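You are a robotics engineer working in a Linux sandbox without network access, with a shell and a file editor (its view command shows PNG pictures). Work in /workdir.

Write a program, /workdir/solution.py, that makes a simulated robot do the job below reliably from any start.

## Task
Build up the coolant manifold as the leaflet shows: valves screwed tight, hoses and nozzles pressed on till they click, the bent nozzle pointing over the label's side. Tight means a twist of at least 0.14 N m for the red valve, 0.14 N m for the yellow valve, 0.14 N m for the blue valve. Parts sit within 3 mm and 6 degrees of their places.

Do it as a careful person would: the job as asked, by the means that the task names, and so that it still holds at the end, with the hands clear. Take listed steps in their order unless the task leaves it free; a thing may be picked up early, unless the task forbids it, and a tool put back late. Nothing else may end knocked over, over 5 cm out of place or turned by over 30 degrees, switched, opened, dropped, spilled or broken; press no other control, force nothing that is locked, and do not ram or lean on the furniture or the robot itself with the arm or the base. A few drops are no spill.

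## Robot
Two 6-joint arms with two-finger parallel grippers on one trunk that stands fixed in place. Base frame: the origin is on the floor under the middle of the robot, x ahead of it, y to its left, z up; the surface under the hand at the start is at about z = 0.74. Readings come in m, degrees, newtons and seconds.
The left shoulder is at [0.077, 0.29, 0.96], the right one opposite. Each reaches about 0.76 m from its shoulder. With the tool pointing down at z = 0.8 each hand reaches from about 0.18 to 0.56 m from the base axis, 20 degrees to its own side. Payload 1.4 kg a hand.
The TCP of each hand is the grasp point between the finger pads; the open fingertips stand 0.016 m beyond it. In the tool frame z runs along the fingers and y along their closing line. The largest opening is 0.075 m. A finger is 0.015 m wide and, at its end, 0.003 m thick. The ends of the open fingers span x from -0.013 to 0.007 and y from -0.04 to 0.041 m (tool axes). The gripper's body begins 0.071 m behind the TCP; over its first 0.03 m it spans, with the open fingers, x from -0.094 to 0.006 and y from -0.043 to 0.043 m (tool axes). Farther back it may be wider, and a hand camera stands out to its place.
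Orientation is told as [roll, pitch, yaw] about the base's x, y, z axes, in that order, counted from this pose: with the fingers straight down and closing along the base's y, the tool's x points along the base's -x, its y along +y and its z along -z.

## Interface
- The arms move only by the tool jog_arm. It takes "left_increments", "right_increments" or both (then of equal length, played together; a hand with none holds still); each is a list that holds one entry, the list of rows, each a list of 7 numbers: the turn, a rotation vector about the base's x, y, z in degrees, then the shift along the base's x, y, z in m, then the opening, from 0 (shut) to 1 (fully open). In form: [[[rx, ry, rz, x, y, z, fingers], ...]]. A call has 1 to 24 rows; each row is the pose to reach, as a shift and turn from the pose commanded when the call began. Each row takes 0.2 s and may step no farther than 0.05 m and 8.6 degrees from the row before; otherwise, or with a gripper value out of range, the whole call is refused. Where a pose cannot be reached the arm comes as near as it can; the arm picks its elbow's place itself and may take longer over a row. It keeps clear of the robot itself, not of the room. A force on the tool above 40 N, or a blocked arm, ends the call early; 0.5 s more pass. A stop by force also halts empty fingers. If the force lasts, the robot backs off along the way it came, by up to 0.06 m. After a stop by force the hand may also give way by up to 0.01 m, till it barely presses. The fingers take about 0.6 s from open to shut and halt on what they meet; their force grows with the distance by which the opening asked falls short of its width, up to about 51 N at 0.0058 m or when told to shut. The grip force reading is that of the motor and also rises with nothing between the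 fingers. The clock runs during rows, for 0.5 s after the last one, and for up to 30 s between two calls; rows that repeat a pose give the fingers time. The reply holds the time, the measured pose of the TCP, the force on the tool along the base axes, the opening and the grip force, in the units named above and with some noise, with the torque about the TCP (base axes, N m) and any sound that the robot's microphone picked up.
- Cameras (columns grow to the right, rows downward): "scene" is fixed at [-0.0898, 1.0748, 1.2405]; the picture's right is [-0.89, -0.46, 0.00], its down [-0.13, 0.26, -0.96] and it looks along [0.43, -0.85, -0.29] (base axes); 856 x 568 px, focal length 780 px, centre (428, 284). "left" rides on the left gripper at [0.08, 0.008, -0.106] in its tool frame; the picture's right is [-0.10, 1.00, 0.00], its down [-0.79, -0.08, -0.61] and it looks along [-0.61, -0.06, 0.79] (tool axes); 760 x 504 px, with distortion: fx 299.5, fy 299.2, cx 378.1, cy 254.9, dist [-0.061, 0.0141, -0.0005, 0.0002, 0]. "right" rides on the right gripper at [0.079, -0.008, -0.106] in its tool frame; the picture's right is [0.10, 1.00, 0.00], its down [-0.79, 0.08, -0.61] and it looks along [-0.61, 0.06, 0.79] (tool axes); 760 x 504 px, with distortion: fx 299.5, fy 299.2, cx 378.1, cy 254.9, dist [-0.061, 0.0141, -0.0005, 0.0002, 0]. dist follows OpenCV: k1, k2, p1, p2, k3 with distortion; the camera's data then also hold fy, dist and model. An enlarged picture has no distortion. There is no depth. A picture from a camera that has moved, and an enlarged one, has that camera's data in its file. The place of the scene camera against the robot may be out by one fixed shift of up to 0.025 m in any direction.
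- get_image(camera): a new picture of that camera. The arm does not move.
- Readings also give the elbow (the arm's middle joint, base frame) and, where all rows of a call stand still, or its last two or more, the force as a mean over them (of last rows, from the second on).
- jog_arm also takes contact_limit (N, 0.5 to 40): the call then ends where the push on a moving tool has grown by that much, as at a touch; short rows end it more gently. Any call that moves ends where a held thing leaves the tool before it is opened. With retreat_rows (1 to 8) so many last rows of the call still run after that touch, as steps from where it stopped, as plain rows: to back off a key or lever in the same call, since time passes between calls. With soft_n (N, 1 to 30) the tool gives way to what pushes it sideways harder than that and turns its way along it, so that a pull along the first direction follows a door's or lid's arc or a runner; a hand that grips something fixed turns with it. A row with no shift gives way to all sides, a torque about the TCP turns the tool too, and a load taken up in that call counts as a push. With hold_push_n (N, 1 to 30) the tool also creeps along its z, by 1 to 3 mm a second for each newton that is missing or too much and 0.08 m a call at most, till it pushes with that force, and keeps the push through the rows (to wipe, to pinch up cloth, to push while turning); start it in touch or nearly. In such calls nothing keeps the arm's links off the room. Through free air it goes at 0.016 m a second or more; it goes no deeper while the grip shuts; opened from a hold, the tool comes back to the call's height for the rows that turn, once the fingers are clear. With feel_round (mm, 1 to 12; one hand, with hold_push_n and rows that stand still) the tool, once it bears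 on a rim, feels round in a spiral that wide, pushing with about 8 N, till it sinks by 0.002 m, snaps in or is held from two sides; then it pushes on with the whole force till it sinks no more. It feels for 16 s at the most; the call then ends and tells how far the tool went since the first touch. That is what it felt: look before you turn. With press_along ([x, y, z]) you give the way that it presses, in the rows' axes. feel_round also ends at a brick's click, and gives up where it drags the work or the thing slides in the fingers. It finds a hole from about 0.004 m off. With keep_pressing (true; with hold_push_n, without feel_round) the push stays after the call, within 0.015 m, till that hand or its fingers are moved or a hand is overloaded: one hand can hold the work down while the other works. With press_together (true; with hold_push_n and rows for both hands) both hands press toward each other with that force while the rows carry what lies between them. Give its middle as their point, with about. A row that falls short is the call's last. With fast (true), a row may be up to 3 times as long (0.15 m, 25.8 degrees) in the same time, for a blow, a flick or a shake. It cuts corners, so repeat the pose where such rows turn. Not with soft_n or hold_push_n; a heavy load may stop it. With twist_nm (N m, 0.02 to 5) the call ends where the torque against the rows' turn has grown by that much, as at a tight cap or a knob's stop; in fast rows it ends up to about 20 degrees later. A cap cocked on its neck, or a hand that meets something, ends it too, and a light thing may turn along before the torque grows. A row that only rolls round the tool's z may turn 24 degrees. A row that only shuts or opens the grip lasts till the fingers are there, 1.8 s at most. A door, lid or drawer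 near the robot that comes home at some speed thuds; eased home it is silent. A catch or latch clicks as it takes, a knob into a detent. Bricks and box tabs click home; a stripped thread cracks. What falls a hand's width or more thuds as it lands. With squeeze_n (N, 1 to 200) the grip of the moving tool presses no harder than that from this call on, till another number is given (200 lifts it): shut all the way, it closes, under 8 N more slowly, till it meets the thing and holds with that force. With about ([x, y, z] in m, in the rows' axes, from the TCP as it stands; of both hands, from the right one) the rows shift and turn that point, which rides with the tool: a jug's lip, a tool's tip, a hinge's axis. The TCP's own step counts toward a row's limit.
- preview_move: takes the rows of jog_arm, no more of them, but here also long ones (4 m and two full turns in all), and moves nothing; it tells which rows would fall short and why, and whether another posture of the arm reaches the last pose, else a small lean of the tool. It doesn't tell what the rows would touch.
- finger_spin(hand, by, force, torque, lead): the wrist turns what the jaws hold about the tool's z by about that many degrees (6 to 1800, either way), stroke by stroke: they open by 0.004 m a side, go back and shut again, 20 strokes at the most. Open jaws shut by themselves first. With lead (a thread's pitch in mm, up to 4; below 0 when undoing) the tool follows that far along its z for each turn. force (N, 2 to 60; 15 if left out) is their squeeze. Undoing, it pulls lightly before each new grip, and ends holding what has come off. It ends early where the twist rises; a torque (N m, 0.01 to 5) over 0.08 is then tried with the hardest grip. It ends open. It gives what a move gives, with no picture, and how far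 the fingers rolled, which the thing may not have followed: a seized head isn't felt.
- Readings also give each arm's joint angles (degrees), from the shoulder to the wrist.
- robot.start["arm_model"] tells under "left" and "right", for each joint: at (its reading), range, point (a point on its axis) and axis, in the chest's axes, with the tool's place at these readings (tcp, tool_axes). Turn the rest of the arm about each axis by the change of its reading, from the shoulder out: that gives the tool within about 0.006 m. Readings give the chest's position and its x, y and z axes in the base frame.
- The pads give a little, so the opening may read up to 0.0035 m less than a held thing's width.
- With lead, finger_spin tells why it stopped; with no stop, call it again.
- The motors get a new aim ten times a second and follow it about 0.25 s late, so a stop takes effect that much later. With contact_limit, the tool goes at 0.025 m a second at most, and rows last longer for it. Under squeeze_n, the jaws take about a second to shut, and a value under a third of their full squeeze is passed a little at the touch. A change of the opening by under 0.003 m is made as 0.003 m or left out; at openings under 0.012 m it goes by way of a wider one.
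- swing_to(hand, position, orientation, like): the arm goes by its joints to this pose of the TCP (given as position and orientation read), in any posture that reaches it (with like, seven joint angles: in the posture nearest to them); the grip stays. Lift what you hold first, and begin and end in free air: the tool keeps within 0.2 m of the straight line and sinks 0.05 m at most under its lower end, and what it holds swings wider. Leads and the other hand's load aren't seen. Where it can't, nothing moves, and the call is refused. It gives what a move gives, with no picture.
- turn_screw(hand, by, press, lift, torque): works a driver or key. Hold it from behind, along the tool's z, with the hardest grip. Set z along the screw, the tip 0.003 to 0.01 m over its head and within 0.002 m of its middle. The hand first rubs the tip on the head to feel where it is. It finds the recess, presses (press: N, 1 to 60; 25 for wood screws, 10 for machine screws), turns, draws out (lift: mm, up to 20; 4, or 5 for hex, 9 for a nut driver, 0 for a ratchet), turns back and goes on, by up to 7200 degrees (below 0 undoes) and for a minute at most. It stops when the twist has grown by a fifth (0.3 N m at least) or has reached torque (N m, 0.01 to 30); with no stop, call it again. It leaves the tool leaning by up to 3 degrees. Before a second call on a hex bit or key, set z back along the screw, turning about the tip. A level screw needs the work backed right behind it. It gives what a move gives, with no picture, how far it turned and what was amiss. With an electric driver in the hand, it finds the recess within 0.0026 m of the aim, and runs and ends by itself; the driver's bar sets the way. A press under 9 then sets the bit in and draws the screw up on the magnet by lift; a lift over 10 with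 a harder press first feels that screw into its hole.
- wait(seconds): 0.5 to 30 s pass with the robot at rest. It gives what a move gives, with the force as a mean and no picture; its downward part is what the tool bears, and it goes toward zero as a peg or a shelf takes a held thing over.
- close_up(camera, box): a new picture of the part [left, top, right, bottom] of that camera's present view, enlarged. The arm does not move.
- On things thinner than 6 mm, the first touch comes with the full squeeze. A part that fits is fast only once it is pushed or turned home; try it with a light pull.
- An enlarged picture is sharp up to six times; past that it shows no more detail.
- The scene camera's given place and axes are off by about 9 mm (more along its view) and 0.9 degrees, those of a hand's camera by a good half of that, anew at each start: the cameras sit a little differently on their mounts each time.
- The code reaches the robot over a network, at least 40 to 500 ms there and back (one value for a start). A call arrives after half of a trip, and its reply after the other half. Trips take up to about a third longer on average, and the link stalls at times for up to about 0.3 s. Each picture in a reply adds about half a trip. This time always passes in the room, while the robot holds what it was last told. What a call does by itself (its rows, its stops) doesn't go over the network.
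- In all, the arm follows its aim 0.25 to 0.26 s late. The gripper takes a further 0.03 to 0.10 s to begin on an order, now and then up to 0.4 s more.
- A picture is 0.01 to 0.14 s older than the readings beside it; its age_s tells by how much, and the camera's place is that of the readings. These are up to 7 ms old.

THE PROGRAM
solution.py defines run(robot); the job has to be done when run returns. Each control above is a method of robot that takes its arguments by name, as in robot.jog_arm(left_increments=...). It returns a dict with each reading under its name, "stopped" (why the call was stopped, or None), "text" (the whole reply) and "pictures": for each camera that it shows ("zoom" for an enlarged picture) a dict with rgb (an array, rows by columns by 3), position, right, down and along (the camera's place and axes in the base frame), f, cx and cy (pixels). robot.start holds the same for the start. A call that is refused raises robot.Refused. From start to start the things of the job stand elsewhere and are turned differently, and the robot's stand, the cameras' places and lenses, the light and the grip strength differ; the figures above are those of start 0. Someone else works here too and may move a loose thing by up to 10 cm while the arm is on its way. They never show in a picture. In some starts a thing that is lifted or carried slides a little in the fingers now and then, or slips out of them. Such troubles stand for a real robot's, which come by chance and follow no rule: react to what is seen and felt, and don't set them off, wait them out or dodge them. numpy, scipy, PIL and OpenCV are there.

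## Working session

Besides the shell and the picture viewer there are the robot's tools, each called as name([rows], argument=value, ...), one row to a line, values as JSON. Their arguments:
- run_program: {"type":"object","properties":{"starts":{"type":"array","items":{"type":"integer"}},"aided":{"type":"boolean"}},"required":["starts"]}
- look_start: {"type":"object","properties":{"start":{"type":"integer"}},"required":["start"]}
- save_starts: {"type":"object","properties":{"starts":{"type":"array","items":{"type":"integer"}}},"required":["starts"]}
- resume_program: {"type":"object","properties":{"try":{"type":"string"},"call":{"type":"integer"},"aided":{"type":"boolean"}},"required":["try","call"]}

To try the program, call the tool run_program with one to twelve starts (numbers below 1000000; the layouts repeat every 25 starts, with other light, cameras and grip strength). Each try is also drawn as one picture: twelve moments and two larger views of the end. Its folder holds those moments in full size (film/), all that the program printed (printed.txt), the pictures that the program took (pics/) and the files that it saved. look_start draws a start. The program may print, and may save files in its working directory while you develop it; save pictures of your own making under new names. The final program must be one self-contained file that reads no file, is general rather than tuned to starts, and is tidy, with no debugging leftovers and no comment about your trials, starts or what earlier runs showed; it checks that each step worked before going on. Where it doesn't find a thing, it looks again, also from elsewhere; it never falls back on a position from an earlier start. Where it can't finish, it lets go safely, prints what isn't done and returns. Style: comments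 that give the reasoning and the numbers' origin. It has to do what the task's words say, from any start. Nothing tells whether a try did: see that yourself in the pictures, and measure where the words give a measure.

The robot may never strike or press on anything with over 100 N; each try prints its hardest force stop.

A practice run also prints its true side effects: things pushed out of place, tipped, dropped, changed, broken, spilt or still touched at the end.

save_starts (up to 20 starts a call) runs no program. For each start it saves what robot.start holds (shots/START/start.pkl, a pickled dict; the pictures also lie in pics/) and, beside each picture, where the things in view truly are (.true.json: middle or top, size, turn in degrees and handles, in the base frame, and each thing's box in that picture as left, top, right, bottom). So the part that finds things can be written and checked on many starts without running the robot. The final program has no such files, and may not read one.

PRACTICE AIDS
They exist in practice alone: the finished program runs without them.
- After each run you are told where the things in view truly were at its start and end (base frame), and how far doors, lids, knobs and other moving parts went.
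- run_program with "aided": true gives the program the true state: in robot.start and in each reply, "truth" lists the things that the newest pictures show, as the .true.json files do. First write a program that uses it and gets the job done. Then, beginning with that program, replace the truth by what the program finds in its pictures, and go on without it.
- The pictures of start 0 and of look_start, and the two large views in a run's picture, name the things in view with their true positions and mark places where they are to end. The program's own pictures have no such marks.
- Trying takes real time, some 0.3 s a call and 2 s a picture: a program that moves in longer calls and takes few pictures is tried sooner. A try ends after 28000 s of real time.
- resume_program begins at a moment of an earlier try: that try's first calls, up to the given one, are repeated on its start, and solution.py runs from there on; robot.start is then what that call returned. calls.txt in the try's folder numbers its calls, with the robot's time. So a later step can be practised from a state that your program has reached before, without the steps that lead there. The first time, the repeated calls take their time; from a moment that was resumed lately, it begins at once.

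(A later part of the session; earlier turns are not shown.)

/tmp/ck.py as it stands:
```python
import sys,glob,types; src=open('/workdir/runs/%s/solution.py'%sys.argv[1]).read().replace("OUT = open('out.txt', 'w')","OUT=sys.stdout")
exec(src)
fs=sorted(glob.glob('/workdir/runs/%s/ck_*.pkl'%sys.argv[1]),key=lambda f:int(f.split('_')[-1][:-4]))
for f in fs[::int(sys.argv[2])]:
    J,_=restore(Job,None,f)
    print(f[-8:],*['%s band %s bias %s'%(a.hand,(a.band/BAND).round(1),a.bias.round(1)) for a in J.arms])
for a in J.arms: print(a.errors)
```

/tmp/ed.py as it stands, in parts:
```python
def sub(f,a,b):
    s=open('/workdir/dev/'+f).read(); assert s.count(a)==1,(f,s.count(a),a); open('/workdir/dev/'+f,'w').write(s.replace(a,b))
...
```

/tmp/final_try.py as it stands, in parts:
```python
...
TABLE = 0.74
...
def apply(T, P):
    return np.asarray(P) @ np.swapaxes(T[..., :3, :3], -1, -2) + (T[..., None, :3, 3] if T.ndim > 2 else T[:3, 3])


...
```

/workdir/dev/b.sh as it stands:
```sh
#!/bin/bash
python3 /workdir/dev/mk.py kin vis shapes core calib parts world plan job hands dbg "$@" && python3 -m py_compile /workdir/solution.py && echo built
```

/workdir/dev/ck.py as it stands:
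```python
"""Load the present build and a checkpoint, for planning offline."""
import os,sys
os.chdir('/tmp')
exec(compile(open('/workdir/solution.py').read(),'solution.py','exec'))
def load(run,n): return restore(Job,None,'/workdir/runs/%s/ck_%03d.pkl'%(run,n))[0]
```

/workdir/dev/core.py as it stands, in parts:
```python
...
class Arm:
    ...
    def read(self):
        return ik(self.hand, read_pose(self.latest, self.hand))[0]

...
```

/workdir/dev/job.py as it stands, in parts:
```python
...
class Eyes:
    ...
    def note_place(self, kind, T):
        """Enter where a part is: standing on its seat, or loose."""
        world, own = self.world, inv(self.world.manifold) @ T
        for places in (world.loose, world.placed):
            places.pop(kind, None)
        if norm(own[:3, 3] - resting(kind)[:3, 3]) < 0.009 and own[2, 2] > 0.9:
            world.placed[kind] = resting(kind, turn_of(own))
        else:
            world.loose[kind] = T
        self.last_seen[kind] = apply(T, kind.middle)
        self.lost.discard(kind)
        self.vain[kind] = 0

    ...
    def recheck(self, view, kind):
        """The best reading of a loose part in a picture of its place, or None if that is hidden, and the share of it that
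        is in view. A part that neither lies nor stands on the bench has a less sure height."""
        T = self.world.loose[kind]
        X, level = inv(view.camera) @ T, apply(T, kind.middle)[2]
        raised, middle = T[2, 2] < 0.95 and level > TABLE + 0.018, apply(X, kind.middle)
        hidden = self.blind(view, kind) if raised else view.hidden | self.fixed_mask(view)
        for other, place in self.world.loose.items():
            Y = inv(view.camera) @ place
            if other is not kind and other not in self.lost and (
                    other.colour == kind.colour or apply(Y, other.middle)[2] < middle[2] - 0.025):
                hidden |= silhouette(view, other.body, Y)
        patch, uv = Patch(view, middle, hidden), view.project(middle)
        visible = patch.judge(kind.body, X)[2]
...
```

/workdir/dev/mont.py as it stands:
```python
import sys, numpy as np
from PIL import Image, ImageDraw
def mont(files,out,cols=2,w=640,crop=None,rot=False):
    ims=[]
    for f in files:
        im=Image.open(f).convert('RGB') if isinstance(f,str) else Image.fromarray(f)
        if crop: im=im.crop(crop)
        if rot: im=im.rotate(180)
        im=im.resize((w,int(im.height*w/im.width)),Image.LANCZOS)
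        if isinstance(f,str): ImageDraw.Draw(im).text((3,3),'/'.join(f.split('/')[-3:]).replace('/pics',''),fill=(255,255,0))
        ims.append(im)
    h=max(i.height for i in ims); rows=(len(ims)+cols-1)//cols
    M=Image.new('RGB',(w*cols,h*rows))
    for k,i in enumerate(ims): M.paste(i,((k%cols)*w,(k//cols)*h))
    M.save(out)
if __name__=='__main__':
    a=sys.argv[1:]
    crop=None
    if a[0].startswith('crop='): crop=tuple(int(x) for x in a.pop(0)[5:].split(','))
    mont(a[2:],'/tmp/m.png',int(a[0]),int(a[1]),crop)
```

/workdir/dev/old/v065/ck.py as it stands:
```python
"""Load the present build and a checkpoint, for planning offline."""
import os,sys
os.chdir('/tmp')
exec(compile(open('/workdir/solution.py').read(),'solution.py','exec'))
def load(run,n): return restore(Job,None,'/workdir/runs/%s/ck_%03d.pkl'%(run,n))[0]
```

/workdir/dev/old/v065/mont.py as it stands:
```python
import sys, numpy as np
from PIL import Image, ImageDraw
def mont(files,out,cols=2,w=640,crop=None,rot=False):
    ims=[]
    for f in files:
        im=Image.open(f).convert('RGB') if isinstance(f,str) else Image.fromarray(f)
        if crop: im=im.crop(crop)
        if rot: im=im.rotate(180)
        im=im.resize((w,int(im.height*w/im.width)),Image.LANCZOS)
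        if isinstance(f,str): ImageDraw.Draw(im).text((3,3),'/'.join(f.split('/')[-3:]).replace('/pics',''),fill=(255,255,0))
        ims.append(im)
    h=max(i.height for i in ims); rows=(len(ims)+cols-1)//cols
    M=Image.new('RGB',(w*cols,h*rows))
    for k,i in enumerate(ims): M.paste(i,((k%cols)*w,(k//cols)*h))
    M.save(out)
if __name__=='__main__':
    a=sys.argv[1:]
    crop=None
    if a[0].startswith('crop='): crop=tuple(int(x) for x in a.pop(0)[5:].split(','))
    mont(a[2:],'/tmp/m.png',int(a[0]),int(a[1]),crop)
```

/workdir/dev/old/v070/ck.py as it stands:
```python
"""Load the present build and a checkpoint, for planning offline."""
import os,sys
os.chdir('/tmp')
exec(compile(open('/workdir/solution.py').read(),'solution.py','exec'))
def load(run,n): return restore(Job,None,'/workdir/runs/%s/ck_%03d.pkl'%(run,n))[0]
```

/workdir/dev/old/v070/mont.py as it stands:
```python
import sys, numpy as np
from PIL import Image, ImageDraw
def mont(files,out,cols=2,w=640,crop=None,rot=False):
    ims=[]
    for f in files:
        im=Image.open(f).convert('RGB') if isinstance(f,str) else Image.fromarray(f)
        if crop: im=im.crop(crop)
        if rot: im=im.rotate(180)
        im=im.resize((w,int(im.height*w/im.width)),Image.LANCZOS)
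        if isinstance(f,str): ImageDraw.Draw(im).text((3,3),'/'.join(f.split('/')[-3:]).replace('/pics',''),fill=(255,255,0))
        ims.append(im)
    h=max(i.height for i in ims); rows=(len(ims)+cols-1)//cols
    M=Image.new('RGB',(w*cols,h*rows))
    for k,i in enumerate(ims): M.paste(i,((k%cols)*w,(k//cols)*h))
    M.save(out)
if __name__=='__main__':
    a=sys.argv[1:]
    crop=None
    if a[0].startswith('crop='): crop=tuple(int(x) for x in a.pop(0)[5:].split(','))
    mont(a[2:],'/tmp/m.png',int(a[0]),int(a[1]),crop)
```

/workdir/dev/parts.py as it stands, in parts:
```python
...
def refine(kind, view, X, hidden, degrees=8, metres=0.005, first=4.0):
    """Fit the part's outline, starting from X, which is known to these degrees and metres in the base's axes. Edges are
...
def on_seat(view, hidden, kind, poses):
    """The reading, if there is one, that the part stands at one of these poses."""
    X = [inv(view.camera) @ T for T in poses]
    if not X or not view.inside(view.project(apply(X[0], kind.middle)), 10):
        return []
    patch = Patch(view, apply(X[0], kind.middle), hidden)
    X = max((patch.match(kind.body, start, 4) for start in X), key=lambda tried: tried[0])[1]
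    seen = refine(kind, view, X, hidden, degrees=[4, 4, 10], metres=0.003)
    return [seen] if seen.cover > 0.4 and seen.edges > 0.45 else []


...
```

View /tmp/m.png

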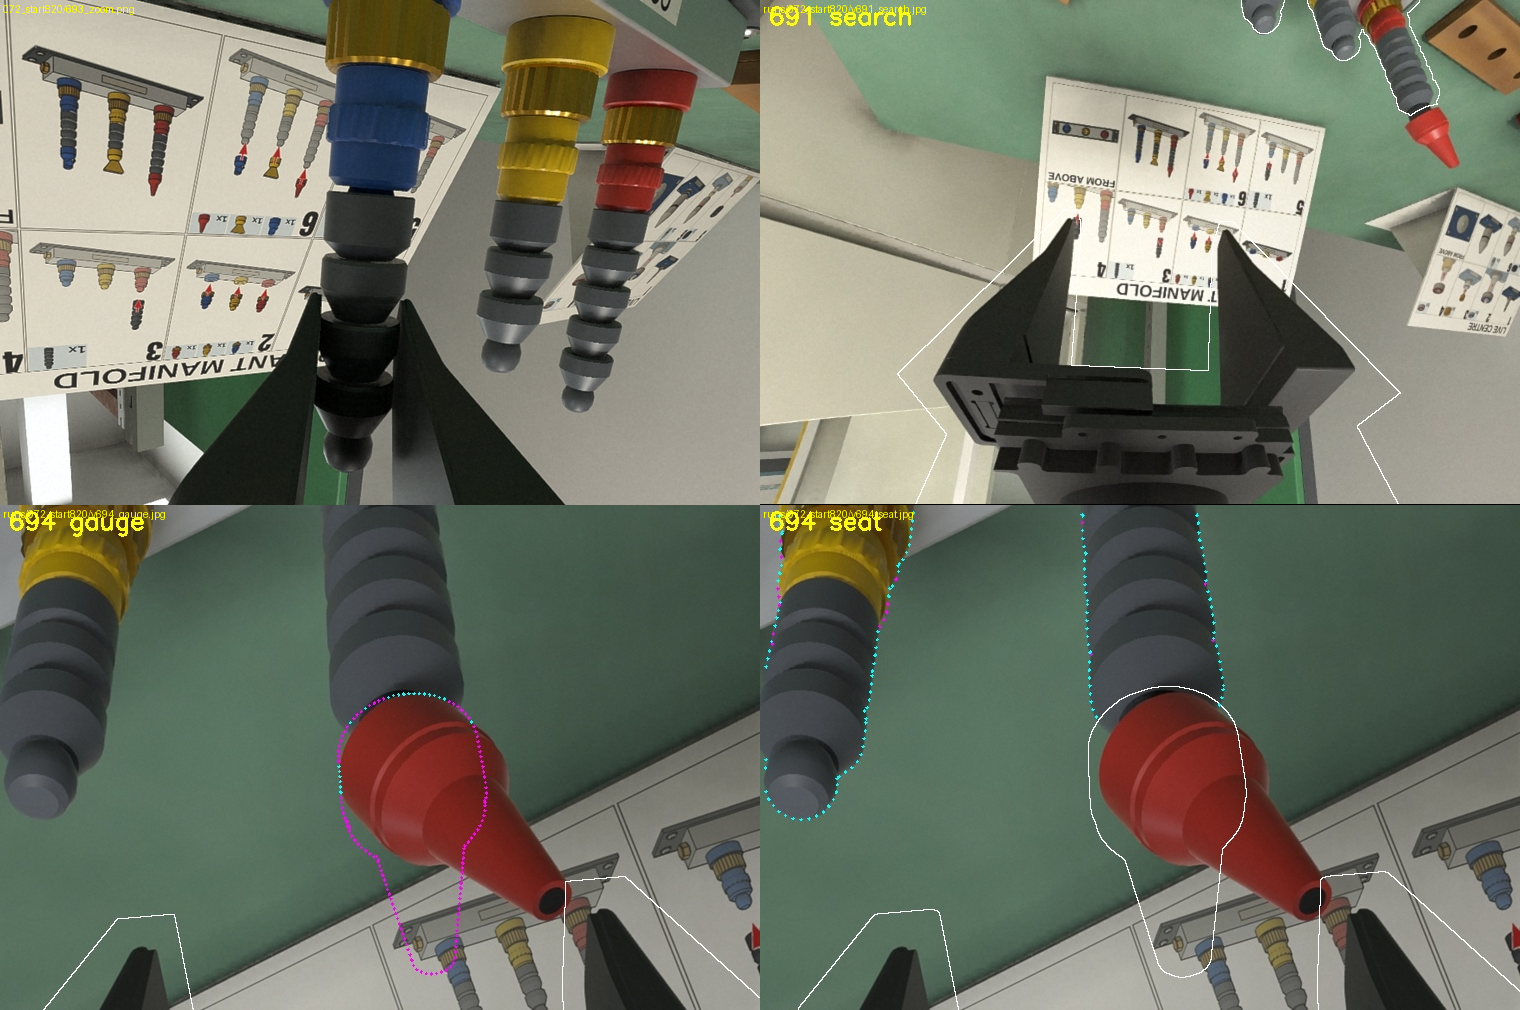

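```bash
cd /workdir/dev; cat /tmp/t1.py; cat /tmp/t3.py; grep -h -A1 "found" ../runs/0[4-7]*/out.txt | grep -B1 -E "above|screw" | grep found | cut -c1-170 | head -30; grep -A1 "found" ../runs/0[4-7]*/out.txt | grep -E "above|screw" | cut -c1-100 | head -30
```

```text
exec(open('/workdir/dev/ck.py').read())
import glob,time
def view_of(arms,d):
    a=[a for a in arms if a.hand==d['hand']][0]; v=View.__new__(View)
    Picture.__init__(v,dict(rgb=cv2.imdecode(d['jpg'],1),f=d['f'][0],fy=d['f'][1],cx=d['centre'][0]+.5,cy=d['centre'][1]+.5,dist=d['dist']),a.cast)
    v.arm,v.gap,v.way,v.read=a,d['gap'],d['way'],d['read']; return v
exec(open('/tmp/t1.py').read())
run,ck,k=sys.argv[1],int(sys.argv[2]),int(sys.argv[3]); kind=KINDS[k]
J=load(run,ck); print(kind.name,[x.name for x in J.lost])
fs=[f for f in sorted(glob.glob(f'/workdir/runs/{run}/d*_search.pkl')) if int(f.split('/')[-1][1:].split('_')[0])>ck][:int(sys.argv[4])]
def pics():
    for f in fs:
        STATE['n']=int(f.split('/')[-1][1:].split('_')[0]); yield view_of(J.arms,pickle.load(open(f,'rb')))
t=time.time()
for seen in J.seek(kind,pics()):
    print(STATE['n'],round(time.time()-t,1),seen and (seen.good,np.round([seen.cover,seen.edges,seen.visible,seen.support],2),1000*seen.middle,seen.pose[:3,2],J.namesakes(seen))); t=time.time()
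[530 944s] found yellow valve [452.01  70.2  806.26] [ 0.42 -1.15 36.13] [  0.77   0.98 312.81]
[539 977s] found jet nozzle [479.05 -53.56 926.81] [-2.22  0.79  5.5 ] [  0.72   0.96 158.01]
[662 1169s] found bent nozzle [ 478.21 -200.33  904.25] [ -4.97  -7.45 -29.37] [  0.76   0.9  223.27]
[678 1195s] found bent nozzle [ 478.87 -199.9   904.69] [ -5.19  -6.33 -28.75] [  0.78   0.9  221.73]
[561 1074s] found fan nozzle [474.54 -29.74 893.92] [-1.31 -0.47  5.86] [  0.82   0.99 264.17]
[167 357s] found yellow valve [474.28  70.67 807.25] [-1.48  0.43  3.19] [  0.87   0.74 142.37]
[596 1103s] found fan nozzle [454.46  73.13 895.34] [-1.76 -0.06  5.64] [  0.74   0.96 254.96]
[606 1120s] found fan nozzle [454.3   72.98 895.05] [-0.16 -0.15 -0.29] [  0.77   0.96 240.32]
[505 1013s] found jet nozzle [477.99 243.55 925.61] [-2.29 -0.16  4.23] [  0.74   0.97 128.26]
[621 1211s] found bent nozzle [480.13  94.97 904.68] [-0.49  2.62  5.64] [  0.86   1.   270.85]
[620 1142s] found bent nozzle [ 528.05 -102.96  909.24] [ 35.41 -28.8   68.61] [  0.83   0.95 185.55]
[293 619s] found blue valve [461.61 -11.47 806.57] [-1.09 -1.73  2.86] [  0.76   0.9  278.38]
[309 643s] found blue valve [461.64 -13.98 805.55] [ 0.03 -2.5  -1.02] [  0.75   0.89 271.51]
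[325 670s] found blue valve [462.86 -12.63 806.48] [1.23 1.35 0.93] [  0.79   0.95 180.39]
[528 1116s] found short hose [517.7  -78.22 850.79] [  8.25   3.56 -54.1 ] [  0.81   0.95 296.88] tilt 0
[539 1330s] found short hose [468.52 -31.38 850.04] [  6.8    5.67 -54.86] [  0.86   0.98 245.43] tilt 0
[691 1406s] found jet nozzle [467.16 141.89 932.02] [  7.14   8.55 -36.96] [  0.82   0.89 155.09] tilt 7
[713 1443s] found jet nozzle [467.32 141.92 932.2 ] [0.16 0.04 0.18] [  0.82   0.89 152.13] tilt 7
[731 1475s] found jet nozzle [466.3  141.32 930.51] [-1.02 -0.61 -1.69] [  0.79   0.79 101.18] tilt 10
[755 1514s] found jet nozzle [467.45 141.87 932.09] [1.15 0.55 1.58] [  0.82   0.89 153.36] tilt 7
[781 1555s] found jet nozzle [467.29 142.07 932.36] [-0.16  0.2   0.27] [  0.82   0.88 150.52] tilt 7
[803 1592s] found jet nozzle [468.03 142.04 932.51] [ 0.74 -0.03  0.15] [  0.78   0.86 145.84] tilt 7
[825 1630s] found jet nozzle [467.01 142.09 932.24] [-1.01  0.05 -0.26] [  0.81   0.87 150.36] tilt 7
[843 1662s] found jet nozzle [466.48 141.41 930.8 ] [-0.53 -0.68 -1.45] [  0.81   0.8  108.27] tilt 11
[861 1693s] found jet nozzle [466.49 141.32 930.63] [ 0.   -0.08 -0.17] [  0.82   0.84 115.51] tilt 11
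[881 1727s] found jet nozzle [466.59 141.21 930.75] [ 0.1  -0.12  0.12] [  0.83   0.81 109.71] tilt 11
[899 1758s] found jet nozzle [465.96 142.   931.13] [-0.63  0.79  0.37] [  0.81   0.82 112.56] tilt 11
[921 1795s] found jet nozzle [467.94 141.42 931.72] [ 1.98 -0.57  0.59] [  0.79   0.88 154.26] tilt 7
[941 1829s] found jet nozzle [466.68 142.13 932.12] [-1.26  0.71  0.41] [  0.81   0.83 120.19] tilt 11
[959 1861s] found jet nozzle [465.59 142.09 930.8 ] [-1.09 -0.04 -1.32] [  0.81   0.8  106.94] tilt 11
../runs/043_start0/out.txt-[530 944s] screw yellow valve left 5.0 80.0 -140.0
../runs/047_start11/out.txt-[539 977s] above jet nozzle right 20.0 30.0 -30.0 90.0
../runs/047_start11/out.txt-[662 1169s] above bent nozzle right 10.0 -85.0 -90.0 115.0
../runs/047_start11/out.txt-[678 1195s] above bent nozzle right 10.0 -80.0 -90.0 115.0
../runs/048_start207/out.txt-[561 1074s] above fan nozzle right 20.0 75.0 -25.0 100.0
../runs/056_start403/out.txt-[167 357s] screw yellow valve left 5.0 80.0 -140.0
../runs/060_start600/out.txt-[596 1103s] above fan nozzle left 15.0 -75.0 -115.0 60.0
../runs/060_start600/out.txt-[606 1120s] above fan nozzle left 15.0 -75.0 -115.0 60.0
../runs/060_start623/out.txt-[505 1013s] above jet nozzle left 10.0 -5.0 -100.0 85.0
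../runs/060_start623/out.txt-[621 1211s] above bent nozzle right 60.0 5.0 -20.0 105.0
../runs/064_start609/out.txt-[620 1142s] above bent nozzle right 55.0 5.0 -50.0 95.0
../runs/065_start722/out.txt-[293 619s] screw blue valve right 5.0 150.0 -75.0
../runs/065_start722/out.txt-[309 643s] screw blue valve right 5.0 150.0 -75.0
../runs/065_start722/out.txt-[325 670s] screw blue valve right 5.0 150.0 -75.0
../runs/072_start801/out.txt-[528 1116s] above short hose right 15.0 25.0 -30.0 80.0
../runs/072_start814/out.txt-[539 1330s] above short hose right 15.0 35.0 -50.0 115.0
../runs/072_start820/out.txt-[691 1406s] above jet nozzle left 15.0 -20.0 -105.0 60.0
../runs/072_start820/out.txt-[713 1443s] above jet nozzle left 15.0 -20.0 -105.0 60.0
../runs/072_start820/out.txt-[731 1475s] above jet nozzle left 15.0 -20.0 -105.0 60.0
../runs/072_start820/out.txt-[755 1514s] above jet nozzle left 15.0 -20.0 -105.0 60.0
../runs/072_start820/out.txt-[781 1555s] above jet nozzle left 15.0 -20.0 -105.0 60.0
../runs/072_start820/out.txt-[803 1592s] above jet nozzle left 15.0 -20.0 -105.0 60.0
../runs/072_start820/out.txt-[825 1630s] above jet nozzle left 15.0 -20.0 -105.0 60.0
../runs/072_start820/out.txt-[843 1662s] above jet nozzle left 15.0 -20.0 -105.0 60.0
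../runs/072_start820/out.txt-[861 1693s] above jet nozzle left 15.0 -20.0 -105.0 60.0
../runs/072_start820/out.txt-[881 1727s] above jet nozzle left 15.0 -20.0 -105.0 60.0
../runs/072_start820/out.txt-[899 1758s] above jet nozzle left 15.0 -20.0 -105.0 60.0
../runs/072_start820/out.txt-[921 1795s] above jet nozzle left 15.0 -20.0 -105.0 60.0
../runs/072_start820/out.txt-[941 1829s] above jet nozzle left 15.0 -20.0 -105.0 60.0
../runs/072_start820/out.txt-[959 1861s] above jet nozzle left 15.0 -20.0 -105.0 60.0
```

```bash
cd /workdir/dev; cp -r /workdir/dev/*.py /tmp/ 2>/dev/null; mkdir -p old/v072; cp kin.py vis.py shapes.py core.py calib.py parts.py world.py plan.py job.py hands.py old/v072/; cat /tmp/ed.py; cat > /tmp/e.py <<'EOF'
exec(open('/tmp/ed.py').read())
sub('parts.py',"seen = refine(kind, view, X, hidden, degrees=[4, 4, 10], metres=0.003)","seen = refine(kind, view, X, hidden, degrees=12, metres=0.003)")
EOF
python3 /tmp/e.py; ./b.sh y2; sed -i 's/seen.pose\[:3,2\]/round(np.degrees(np.arccos(seen.pose[2,2])))/' /tmp/t3.py; python3 /tmp/t3.py 072_start820 669 6 12;  ls ../runs/072_start801/ck_5[0-3]* ../runs/072_start814/ck_5[0-3]* ../runs/065_start722/ck_2[7-9]* ../runs/064_start609/ck_6[01]*
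```

```text
def sub(f,a,b):
    s=open('/workdir/dev/'+f).read(); assert s.count(a)==1,(f,s.count(a),a); open('/workdir/dev/'+f,'w').write(s.replace(a,b))
def cut(f,a,b,new):
    s=open('/workdir/dev/'+f).read(); i=s.index(a); j=s.index(b,i) if b else len(s); open('/workdir/dev/'+f,'w').write(s[:i]+new+s[j:])
import re, textwrap
W=124
def _find(lines,start):
    hits=[i for i,l in enumerate(lines) if l.lstrip().startswith(start)]
    assert len(hits)==1,(start,len(hits)); return hits[0]
def doc(f,start,text):
    """Set the docstring of the def or class whose line begins so."""
    p='/workdir/dev/'+f; L=open(p).read().split('\n'); i=_find(L,start)
    ind=' '*(len(L[i])-len(L[i].lstrip())+4)
    while not L[i].rstrip().endswith(':'): i+=1
    j=i+1
    if L[j].lstrip().startswith('"""'):
        while not (L[j].rstrip().endswith('"""') and (j>i+1 or L[j].count('"""')==2)): j+=1
        j+=1
    new=textwrap.wrap('"""'+' '.join(text.split())+'"""',W,initial_indent=ind,subsequent_indent=ind,break_on_hyphens=False)
    if start.startswith('class') and L[j].strip(): new.append('')
    open(p,'w').write('\n'.join(L[:i+1]+new+L[j:]))
def com(f,start,text):
    p='/workdir/dev/'+f; L=open(p).read().split('\n'); i=_find(L,start)
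    ind=' '*(len(L[i])-len(L[i].lstrip()))
    new=textwrap.wrap(' '.join(text.split()),W,initial_indent=ind+'# ',subsequent_indent=ind+'# ',break_on_hyphens=False)
    open(p,'w').write('\n'.join(L[:i]+new+L[i:]))
def head(f,title):
    sub(f,'#BEGIN\n','#BEGIN\n\n'+('# ---- '+title+' ').ljust(W,'-')+'\n\n')
built
jet nozzle ['jet nozzle']
687 1.0 (np.True_, array([  0.83,   1.  ,   0.8 , 195.2 ]), array([466.  , 142.28, 931.33]), 14, [])
689 0.1 (np.True_, array([  0.83,   1.  ,   0.8 , 195.2 ]), array([466.  , 142.28, 931.33]), 14, [])
691 0.1 (np.True_, array([  0.83,   1.  ,   0.8 , 236.5 ]), array([466.  , 142.28, 931.33]), 14, [])
696 0.1 (np.True_, array([  0.83,   1.  ,   0.8 , 251.69]), array([466.  , 142.28, 931.33]), 14, [])
698 0.1 (np.True_, array([  0.83,   1.  ,   0.8 , 251.69]), array([466.  , 142.28, 931.33]), 14, [])
700 0.1 (np.True_, array([  0.83,   1.  ,   0.8 , 251.69]), array([466.  , 142.28, 931.33]), 14, [])
../runs/064_start609/ck_611.pkl
../runs/065_start722/ck_278.pkl
../runs/065_start722/ck_287.pkl
../runs/065_start722/ck_293.pkl
../runs/072_start801/ck_515.pkl
../runs/072_start801/ck_524.pkl
../runs/072_start801/ck_528.pkl
../runs/072_start814/ck_501.pkl
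../runs/072_start814/ck_524.pkl
../runs/072_start814/ck_535.pkl
../runs/072_start814/ck_539.pkl
```

```bash
cd /workdir/dev; for f in *.py; do [ -f /tmp/$f ] && rm /tmp/$f; done; ls /tmp/*.py | tr '\n' ' '; python3 /tmp/t3.py 072_start801 524 4 3;  python3 /tmp/t3.py 072_start814 535 4 3; python3 /tmp/t3.py 065_start722 287 2 4; python3 /tmp/t3.py 064_start609 611 8 5
```

```text
/tmp/a.py /tmp/b.py /tmp/ck2.py /tmp/corner.py /tmp/crop.py /tmp/e.py /tmp/ed.py /tmp/far.py /tmp/final_try.py /tmp/fitn.py /tmp/g.py /tmp/hs.py /tmp/hs2.py /tmp/p2.py /tmp/p3.py /tmp/p4.py /tmp/p5.py /tmp/pickstat.py /tmp/rp.py /tmp/st.py /tmp/st2.py /tmp/t.py /tmp/t1.py /tmp/t2.py /tmp/t3.py /tmp/t4.py /tmp/t5.py /tmp/t6.py /tmp/t7.py /tmp/t8.py /tmp/t9.py /tmp/w.py short hose ['short hose']
528 3.9 (np.True_, array([  0.75,   0.95,   0.69, 282.04]), array([517.9 , -78.25, 851.01]), 1, [])
574 2.1 (np.True_, array([  0.75,   0.95,   0.69, 282.04]), array([517.9 , -78.25, 851.01]), 1, [])
short hose ['short hose']
539 4.0 (np.True_, array([  0.83,   1.  ,   0.64, 244.13]), array([468.39, -31.41, 849.92]), 1, [])
581 1.6 (np.True_, array([  0.83,   1.  ,   0.64, 357.5 ]), array([468.39, -31.41, 849.92]), 1, [])
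blue valve ['blue valve']
293 2.1 (np.True_, array([  0.76,   0.89,   0.59, 272.6 ]), array([461.28, -11.48, 806.25]), 2, [])
305 1.4 (np.True_, array([  0.76,   0.89,   0.59, 329.97]), array([461.28, -11.48, 806.25]), 2, [])
309 2.0 (np.True_, array([  0.76,   0.91,   0.57, 385.21]), array([461.56, -14.11, 805.44]), 1, [])
bent nozzle ['bent nozzle']
620 2.5 (np.True_, array([  0.85,   0.97,   0.69, 193.82]), array([ 528.15, -102.92,  909.27]), 3, [])
```

```bash
cd /workdir/dev; cat > /tmp/e.py <<'EOF'
exec(open('/tmp/ed.py').read())
sub('job.py','''"""Enter where a part is: standing on its seat, or loose."""''','''"""Enter where a part is: standing on its seat, or loose. One that leans there by over 8 degrees counts as loose."""''')
sub('job.py',"own[2, 2] > 0.9:","own[2, 2] > 0.99:")
sub('job.py',"raised, middle = T[2, 2] < 0.95 and level > TABLE + 0.018, apply(X, kind.middle)","raised, middle = level > TABLE + 0.018 and (T[2, 2] < 0.95 or T[2, 3] > TABLE + 0.025), apply(X, kind.middle)")
EOF
python3 /tmp/e.py; ./b.sh y2; grep -n "" ../runs/072_start823/out.txt | sed -n '/LET GO long/,$p' | cut -c1-200 | head -40; python3 /tmp/t3.py 072_start823 434 3 14; cat resume.txt
```

```text
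built
236:[434 1033s] LET GO long hose [ 17.56  58.61 205.9 ]
237:[434 1033s] TROUBLE the long hose was let go
238:[441 1050s] found long hose [525.76 233.2  750.5 ] [  27.76    9.33 -195.4 ] [  0.9    0.72 189.81] tilt 90
239:[441 1050s] next long hose 36.3 15
240:[441 1050s] aside long hose 18.6 27.0
241:[442 1085s] travel missed [ 0.57  0.14  0.25 -1.68 -0.6  -0.55] [ 0.1 -0.3  0.7]
242:[445 1088s] doubt [-0.16  0.17  0.63]
243:[445 1088s] sight long hose True [0.93 0.56 0.59] [-18.3 -12.5   6.2] tilt 26 z 756.7
244:[445 1088s] TROUBLE the long hose lies otherwise than it seemed to
245:[445 1088s] next long hose None 15
246:[445 1088s] aside medium hose 1.6 3.8
247:[448 1116s] doubt [-0.96  0.07  0.66]
248:[448 1116s] sight medium hose False [-0.96  0.07  0.66] [22.1  5.7 -0.4] tilt 90 z 749.7
249:[448 1116s] TROUBLE the medium hose is not where it was
250:[452 1127s] found medium hose [392.6   98.34 750.92] [-37.32  15.22   0.84] [  0.78   0.75 427.5 ] tilt 89
251:[452 1127s] next long hose None 15
252:[452 1127s] TROUBLE no hand can get at the long hose
253:[455 1145s] travel missed [ 1.03 -0.26  0.61 -1.45 -0.13  0.91] [2.1 0.5 2. ]
254:[458 1148s] found long hose [519.89 224.94 751.3 ] [12.42  4.21 -5.45] [  0.77   0.71 180.63] tilt 91
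255:[458 1148s] next long hose None 15
256:[458 1148s] aside long hose 15.6 32.8
257:[460 1174s] doubt [0.05 0.23 0.56]
258:[460 1174s] sight long hose True [0.94 0.63 0.72] [-12.3   7.6   3.8] tilt 154 z 755.1
259:[460 1174s] TROUBLE the long hose lies otherwise than it seemed to
260:[460 1174s] next long hose None 15
261:[460 1174s] TROUBLE no hand can get at the long hose
262:[464 1185s] found long hose [522.07 228.35 750.61] [14.52 -4.17 -4.48] [  0.81   0.7  169.88] tilt 90
263:[464 1185s] next long hose None 15
264:[464 1185s] aside long hose 14.8 29.6
265:[465 1209s] travel missed [ 0.69 -0.19  0.8  -1.64 -0.38 -0.13] [-0.4 -0.1 -0.2]
266:[468 1212s] doubt [-0.2   0.12  0.53]
267:[468 1212s] sight long hose True [0.83 0.7  0.69] [-12.5  -6.    8.3] tilt 22 z 758.9
268:[468 1212s] TROUBLE the long hose lies otherwise than it seemed to
269:[468 1212s] next long hose None 15
270:[468 1212s] TROUBLE no hand can get at the long hose
271:[469 1226s] Traceback (most recent call last):
272:  File "solution.py", line 2853, in run
273:    try: go(Rec(robot))
274:         ~~^^^^^^^^^^^^
275:  File "<string>", line 16, in go
long hose ['long hose']
441 6.3 (np.True_, array([  0.89,   0.75,   0.63, 209.06]), array([525.95, 233.57, 750.63]), 91, [])
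450 3.4 (np.True_, array([  0.89,   0.75,   0.63, 207.96]), array([525.95, 233.57, 750.63]), 91, [])
452 5.9 (np.True_, array([  0.85,   0.76,   0.6 , 312.66]), array([523.32, 231.64, 750.79]), 90, [])
454 6.0 (np.True_, array([  0.85,   0.76,   0.6 , 374.85]), array([523.32, 231.64, 750.79]), 90, [])
458 4.7 (np.True_, array([  0.85,   0.76,   0.6 , 333.42]), array([523.32, 231.64, 750.79]), 90, [])
462 4.6 (np.True_, array([  0.85,   0.76,   0.6 , 300.34]), array([523.32, 231.64, 750.79]), 90, [])
464 7.3 (np.True_, array([  0.81,   0.77,   0.63, 353.69]), array([521.57, 228.05, 751.12]), 90, [])
070_start820 070_start808
```

```bash
cd /workdir/dev; python3 mont.py 3 600 $(ls ../runs/072_start823/v4[3-6]*.jpg | awk -F/ '{n=substr($NF,2,3); if (n>434) print}' | head -12)
```

```text
(no output)
```

View /tmp/m.png

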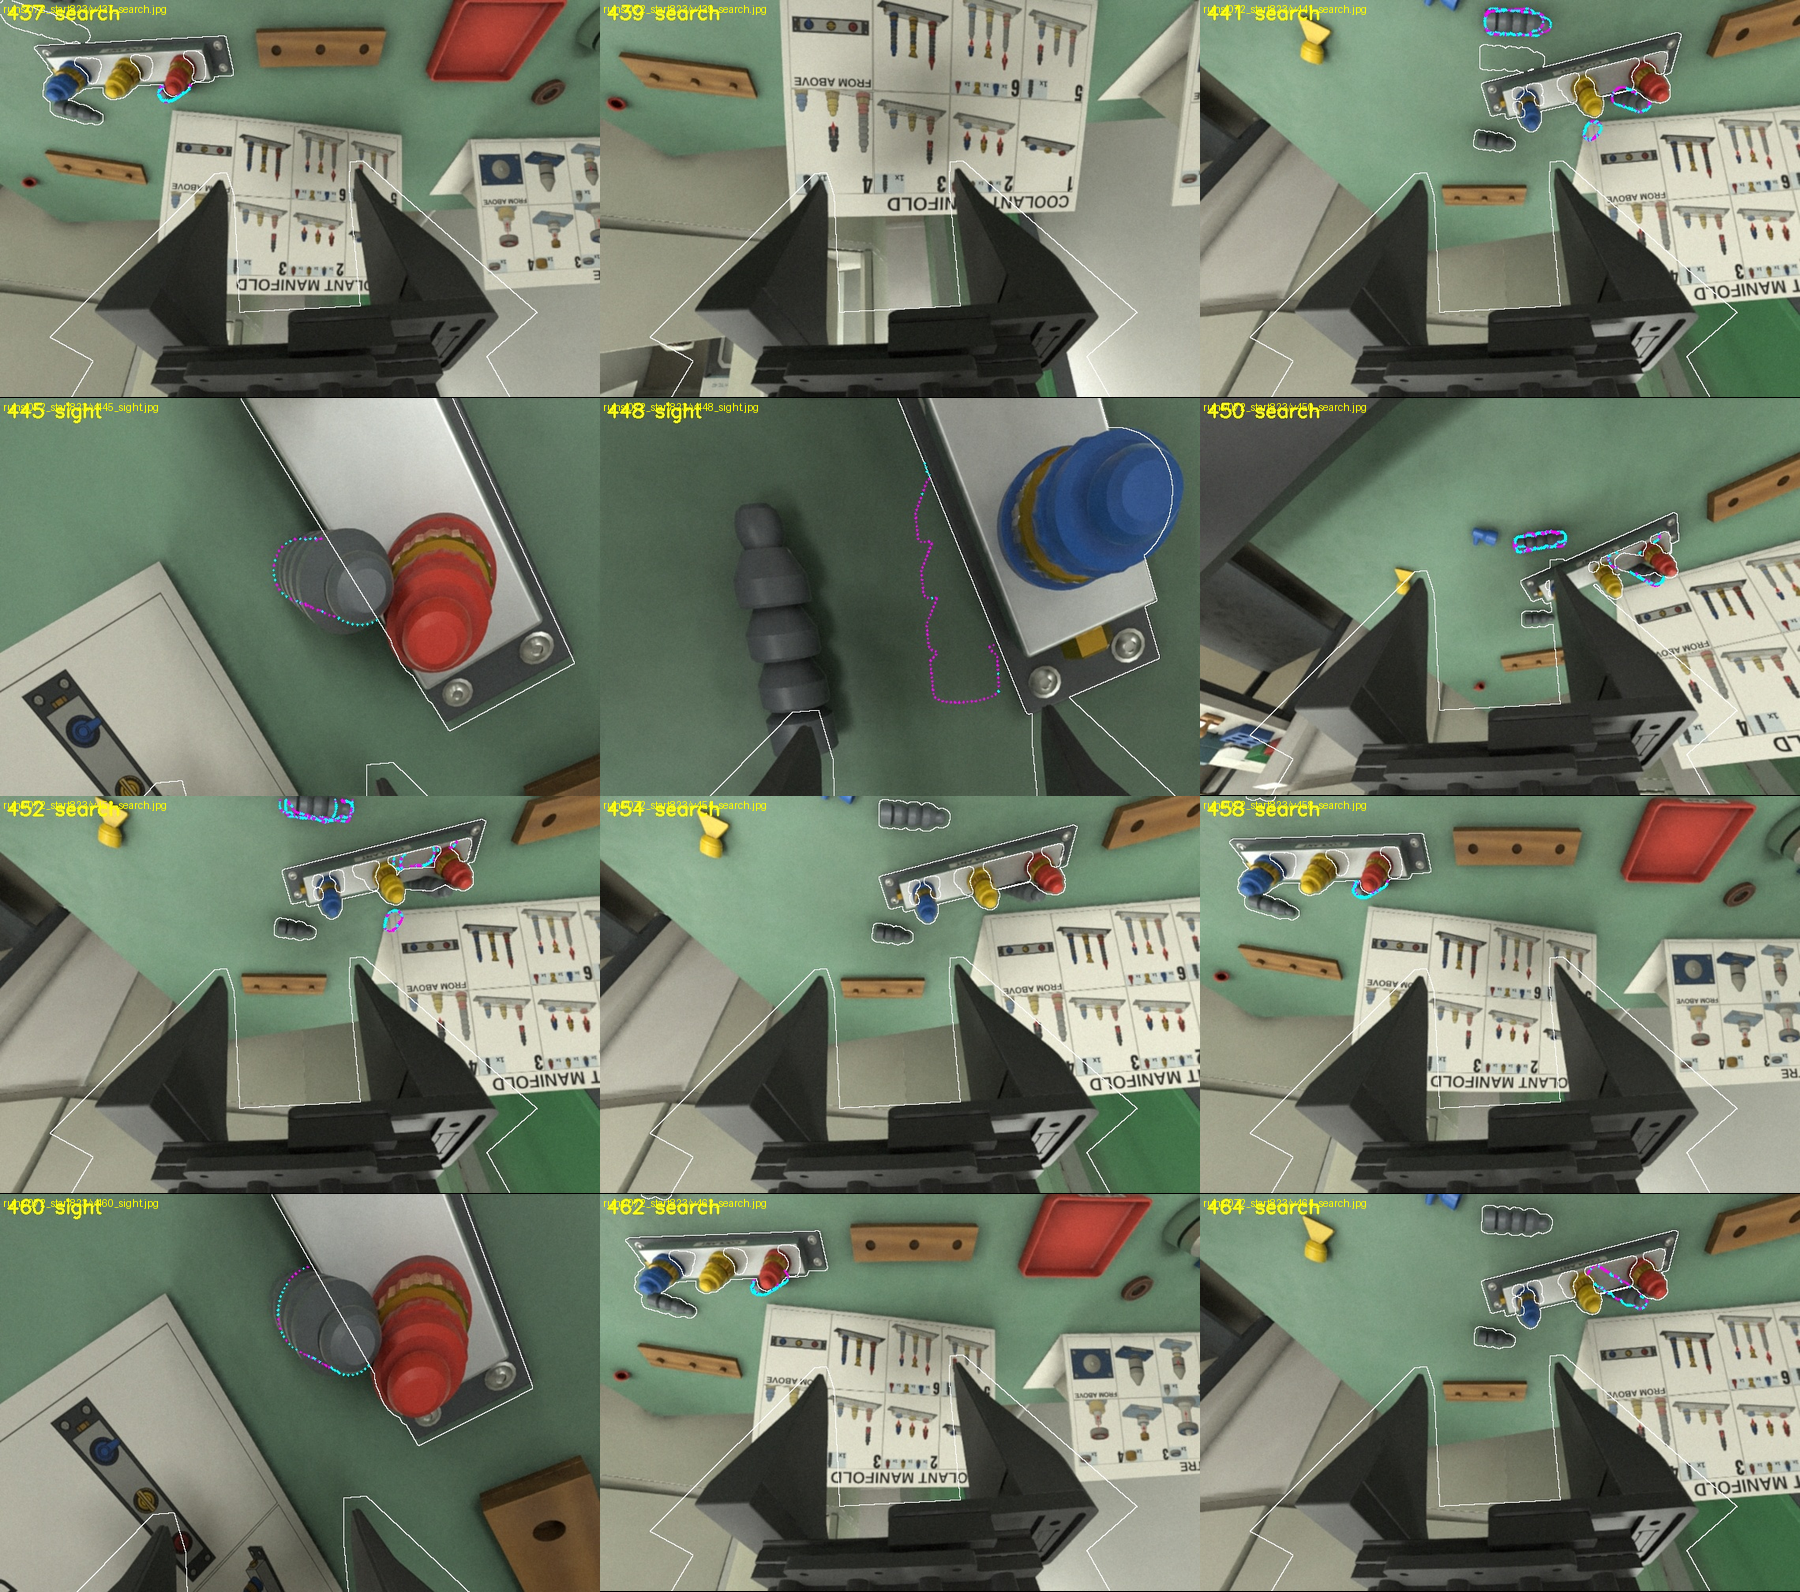

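```bash
cd /workdir/dev; cat /tmp/t6.py; cat /tmp/t4.py; ls ../runs/072_start823/ | grep -E "^(d4[4-6]|ck_4[3-6])"; cat dbg.py | sed -n 1,68p
```

```text
exec(open('/tmp/t1.py').read())
import re
def num(f): return int(re.findall(r'\d+',f.split('/')[-1])[0])
runs=sorted(r.split('/')[-1] for p in sys.argv[1:] for r in glob.glob('/workdir/runs/'+p))
log=[]
def note(*a): log.append(a)
def show(*a): pass
for run in runs:
    if not os.path.exists(f'/workdir/runs/{run}/out.txt'): continue
    cks=sorted(num(f) for f in glob.glob(f'/workdir/runs/{run}/ck_*.pkl')); seen_ck=set()
    for line in open(f'/workdir/runs/{run}/out.txt'):
        m=re.match(r'\[(\d+) \d+s\] sight (\w+ hose) (\w+) (\[[^\]]*\])',line)
        if not m: continue
        n=int(m[1]); kind=[k for k in KINDS if k.name==m[2]][0]
        ck=max([c for c in cks if c<n],default=None)
        if ck is None or (ck,kind) in seen_ck: continue
        seen_ck.add((ck,kind)); J=load(run,ck)
        if kind not in J.world.loose: continue
        view=view_of(J.arms,pickle.load(open(f'/workdir/runs/{run}/d{n:03d}_sight.pkl','rb'))); log.clear()
        s,vis=J.recheck(view,kind)
        r=[(a[1][0],a[2],bool(a[3])) for a in log if a[0]=='rival']
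        print(run,n,kind.name,m[3],m[4],s and (bool(s.good),np.round([s.cover,s.edges,s.visible],2)),'SWITCH'*bool(s and s.kind is not kind),s and (1000*s.middle,s.pose[:3,2]),r and max(r,key=lambda x:x[1]),flush=True)
exec(open('/tmp/t1.py').read())
import re
def num(f): return int(re.findall(r'\d+',f.split('/')[-1])[0])
runs=sorted(r.split('/')[-1] for p in sys.argv[1:] for r in glob.glob('/workdir/runs/'+p))
for run in runs:
    if not os.path.exists(f'/workdir/runs/{run}/out.txt'): continue
    cks=sorted(num(f) for f in glob.glob(f'/workdir/runs/{run}/ck_*.pkl')); done=[]
    for line in open(f'/workdir/runs/{run}/out.txt'):
        m=re.match(r'\[(\d+) \d+s\] found (\w+ \w+) \[([^\]]*)\]',line)
        if not m: continue
        n=int(m[1]); kind=[k for k in KINDS if k.name==m[2]][0]; P=np.array(m[3].split(),float)
        if any(norm(P-Q)<8 for Q in done): continue
        done.append(P)
        ck=max([c for c in cks if c<n],default=None)
        if ck is None: continue
        J=load(run,ck)
        fs=[f for f in sorted(glob.glob(f'/workdir/runs/{run}/d*_search.pkl'),key=num) if ck<num(f)<=n]
        t=time.time(); got=None; cnt=[0]
        def pics():
            for f in fs: cnt[0]+=1; yield view_of(J.arms,pickle.load(open(f,'rb')))
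        for seen in J.seek(kind,pics()):
            if seen.good and seen.support>80 and not J.namesakes(seen): got=seen; break
        print(run,n,kind.name,len(fs),cnt[0],'%.0fs'%(time.time()-t),got and (1000*got.middle-P,round(got.support)),P if not got or norm(1000*got.middle-P)>6 else '',flush=True)
ck_434.pkl
ck_441.pkl
ck_445.pkl
ck_448.pkl
ck_452.pkl
ck_458.pkl
ck_460.pkl
ck_464.pkl
ck_468.pkl
d441_search.pkl
d445_sight.pkl
d448_sight.pkl
d450_search.pkl
d452_search.pkl
d454_search.pkl
d458_search.pkl
d460_sight.pkl
d462_search.pkl
d464_search.pkl
d468_sight.pkl
#BEGIN
import os, sys, io, traceback, pickle, time
np.set_printoptions(precision=2, suppress=True, linewidth=200)
OUT = open('out.txt', 'w'); STATE = dict(n=0, t=0.0, pics=0)
def note(*a):
    print('[%d %.0fs]' % (STATE['n'], STATE['t']), *a, file=OUT); OUT.flush()
def show(tag, view, items, hidden=None):
    img = view.rgb.astype('u1').copy()
    if hidden is not None:
        img[cv2.morphologyEx(hidden, cv2.MORPH_GRADIENT, np.ones((2, 2), 'u1')) > 0] = (255, 255, 255)
    for body, X in items: overlay(view, body, X, hidden, img)
    cv2.putText(img, '%d %s' % (STATE['n'], tag), (8, 24), 0, 0.8, (255, 255, 0), 2)
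    cv2.imwrite('v%03d_%s.jpg' % (STATE['n'], tag), img[..., ::-1])
    pickle.dump(dict(hand=view.arm.hand, gap=view.gap, way=view.way, read=view.read, jpg=cv2.imencode('.jpg', view.rgb.astype('u1'), [cv2.IMWRITE_JPEG_QUALITY, 97])[1], f=view.f, centre=view.centre, dist=view.dist,
                     items=[X for _, X in items], errors=view.arm.errors), open('d%03d_%s.pkl' % (STATE['n'], tag), 'wb'))
def peek(arm, tag):
    if not STATE.get('peek') or tag in ('bears', 'lifted'): return
    c = arm.robot.start['pictures'].get('scene') or STATE['scene']
    P = apply(inv(camera_pose(c)), arm.tool[:3, 3]); u, v = P[:2] / P[2] * c['f'] + [c['cx'], c['cy']]
    a = arm.robot.close_up(camera='scene', box=[int(u - 71), int(v - 52), int(u + 71), int(v + 42)])['pictures']['zoom']['rgb']
    b = arm.look(arm.tool[None, :3, 3], 0.035).rgb.astype('u1')
    img = np.hstack([cv2.resize(a, (760, 504)), cv2.resize(b, (760, 504))]); cv2.putText(img, '%d %s' % (STATE['n'], tag), (8, 24), 0, 0.8, (255, 255, 0), 2)
    cv2.imwrite('p%03d_%s.jpg' % (STATE['n'], tag), img[..., ::-1])
def lag(arm, command, reply):
    d = departure(fk(arm.hand, arm.read)[0], fk(arm.hand, command)[0])
    print(STATE['n'], arm.hand, round(1000 * np.linalg.norm(d[3:]), 1), round(np.degrees(np.linalg.norm(d[:3])), 1), int(bool(reply['stopped'])), *(command - arm.read).round(2), *arm.read.round(1), file=LAGS); LAGS.flush()
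LAGS = open('lags.txt', 'w')
class Rec:
    def __init__(s, robot): s.robot, s.start, s.Refused = robot, robot.start, robot.Refused; s.log = open('replies.txt', 'w')
    def __getattr__(s, name):
        f = getattr(s.robot, name)
        def g(**k):
            r = f(**k)
            if name != 'preview_move': STATE['n'] += 1
            STATE['t'] = r.get('time', STATE['t'])
            print('###', STATE['n'], name, {a: b for a, b in k.items() if 'increments' not in a}, '\n', r.get('text'), file=s.log); s.log.flush()
            return r
        return g
class P(pickle.Pickler):
    def persistent_id(s, o):
        if isinstance(o, Kind): return ('kind', KINDS.index(o))
        if isinstance(o, np.ndarray) and o.ndim == 3 and o.shape == (320, 560, 4) and os.path.exists('votes.npy') and STATE.get('votes') == float(o.sum()): return ('votes', os.path.abspath('votes.npy'))
        if isinstance(o, Rec): return ('robot', 0)
        if isinstance(o, np.ndarray) and o.ndim == 3 and o.size > 300000 and o.shape[2] != 4: return ('none', 0)
def checkpoint(job, name, **extra):
    import gzip
    if not os.path.exists('votes.npy'): np.save('votes.npy', job.world.clutter.votes); STATE['votes'] = float(job.world.clutter.votes.sum())
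    d, job.world.clutter.distances = job.world.clutter.distances, None
    with gzip.open('ck_%s.pkl' % name, 'wb', 1) as f:
        P(f).dump(dict(state=dict(STATE), job=job.__dict__, **extra))
    job.world.clutter.distances = d
def restore(cls, robot, path):
    class U(pickle.Unpickler):
        def persistent_load(s, i): return KINDS[i[1]] if i[0] == 'kind' else robot if i[0] == 'robot' else np.load(os.path.dirname(path) + '/votes.npy') if i[0] == 'votes' else None
        def find_class(s, m, n): return globals()[n] if n in globals() and not m.startswith(('numpy', 'builtins')) else super().find_class(m, n)
    import gzip
    d = U(gzip.open(path, 'rb')).load(); STATE.update(d.pop('state'))
    job = cls.__new__(cls); job.__dict__.update(d.pop('job'))
    job.world.clutter.distances = None; job.world.clutter.grid = Clutter().grid
    return job, d
import types
_m = types.ModuleType('devsol'); sys.modules['devsol'] = _m
for _n, _c in list(globals().items()):
    if isinstance(_c, type) and _c.__module__ == __name__: _c.__module__ = 'devsol'; setattr(_m, _n, _c)
real_run = run
def run(robot):
    try: go(Rec(robot))
    except Exception: note(traceback.format_exc())
```

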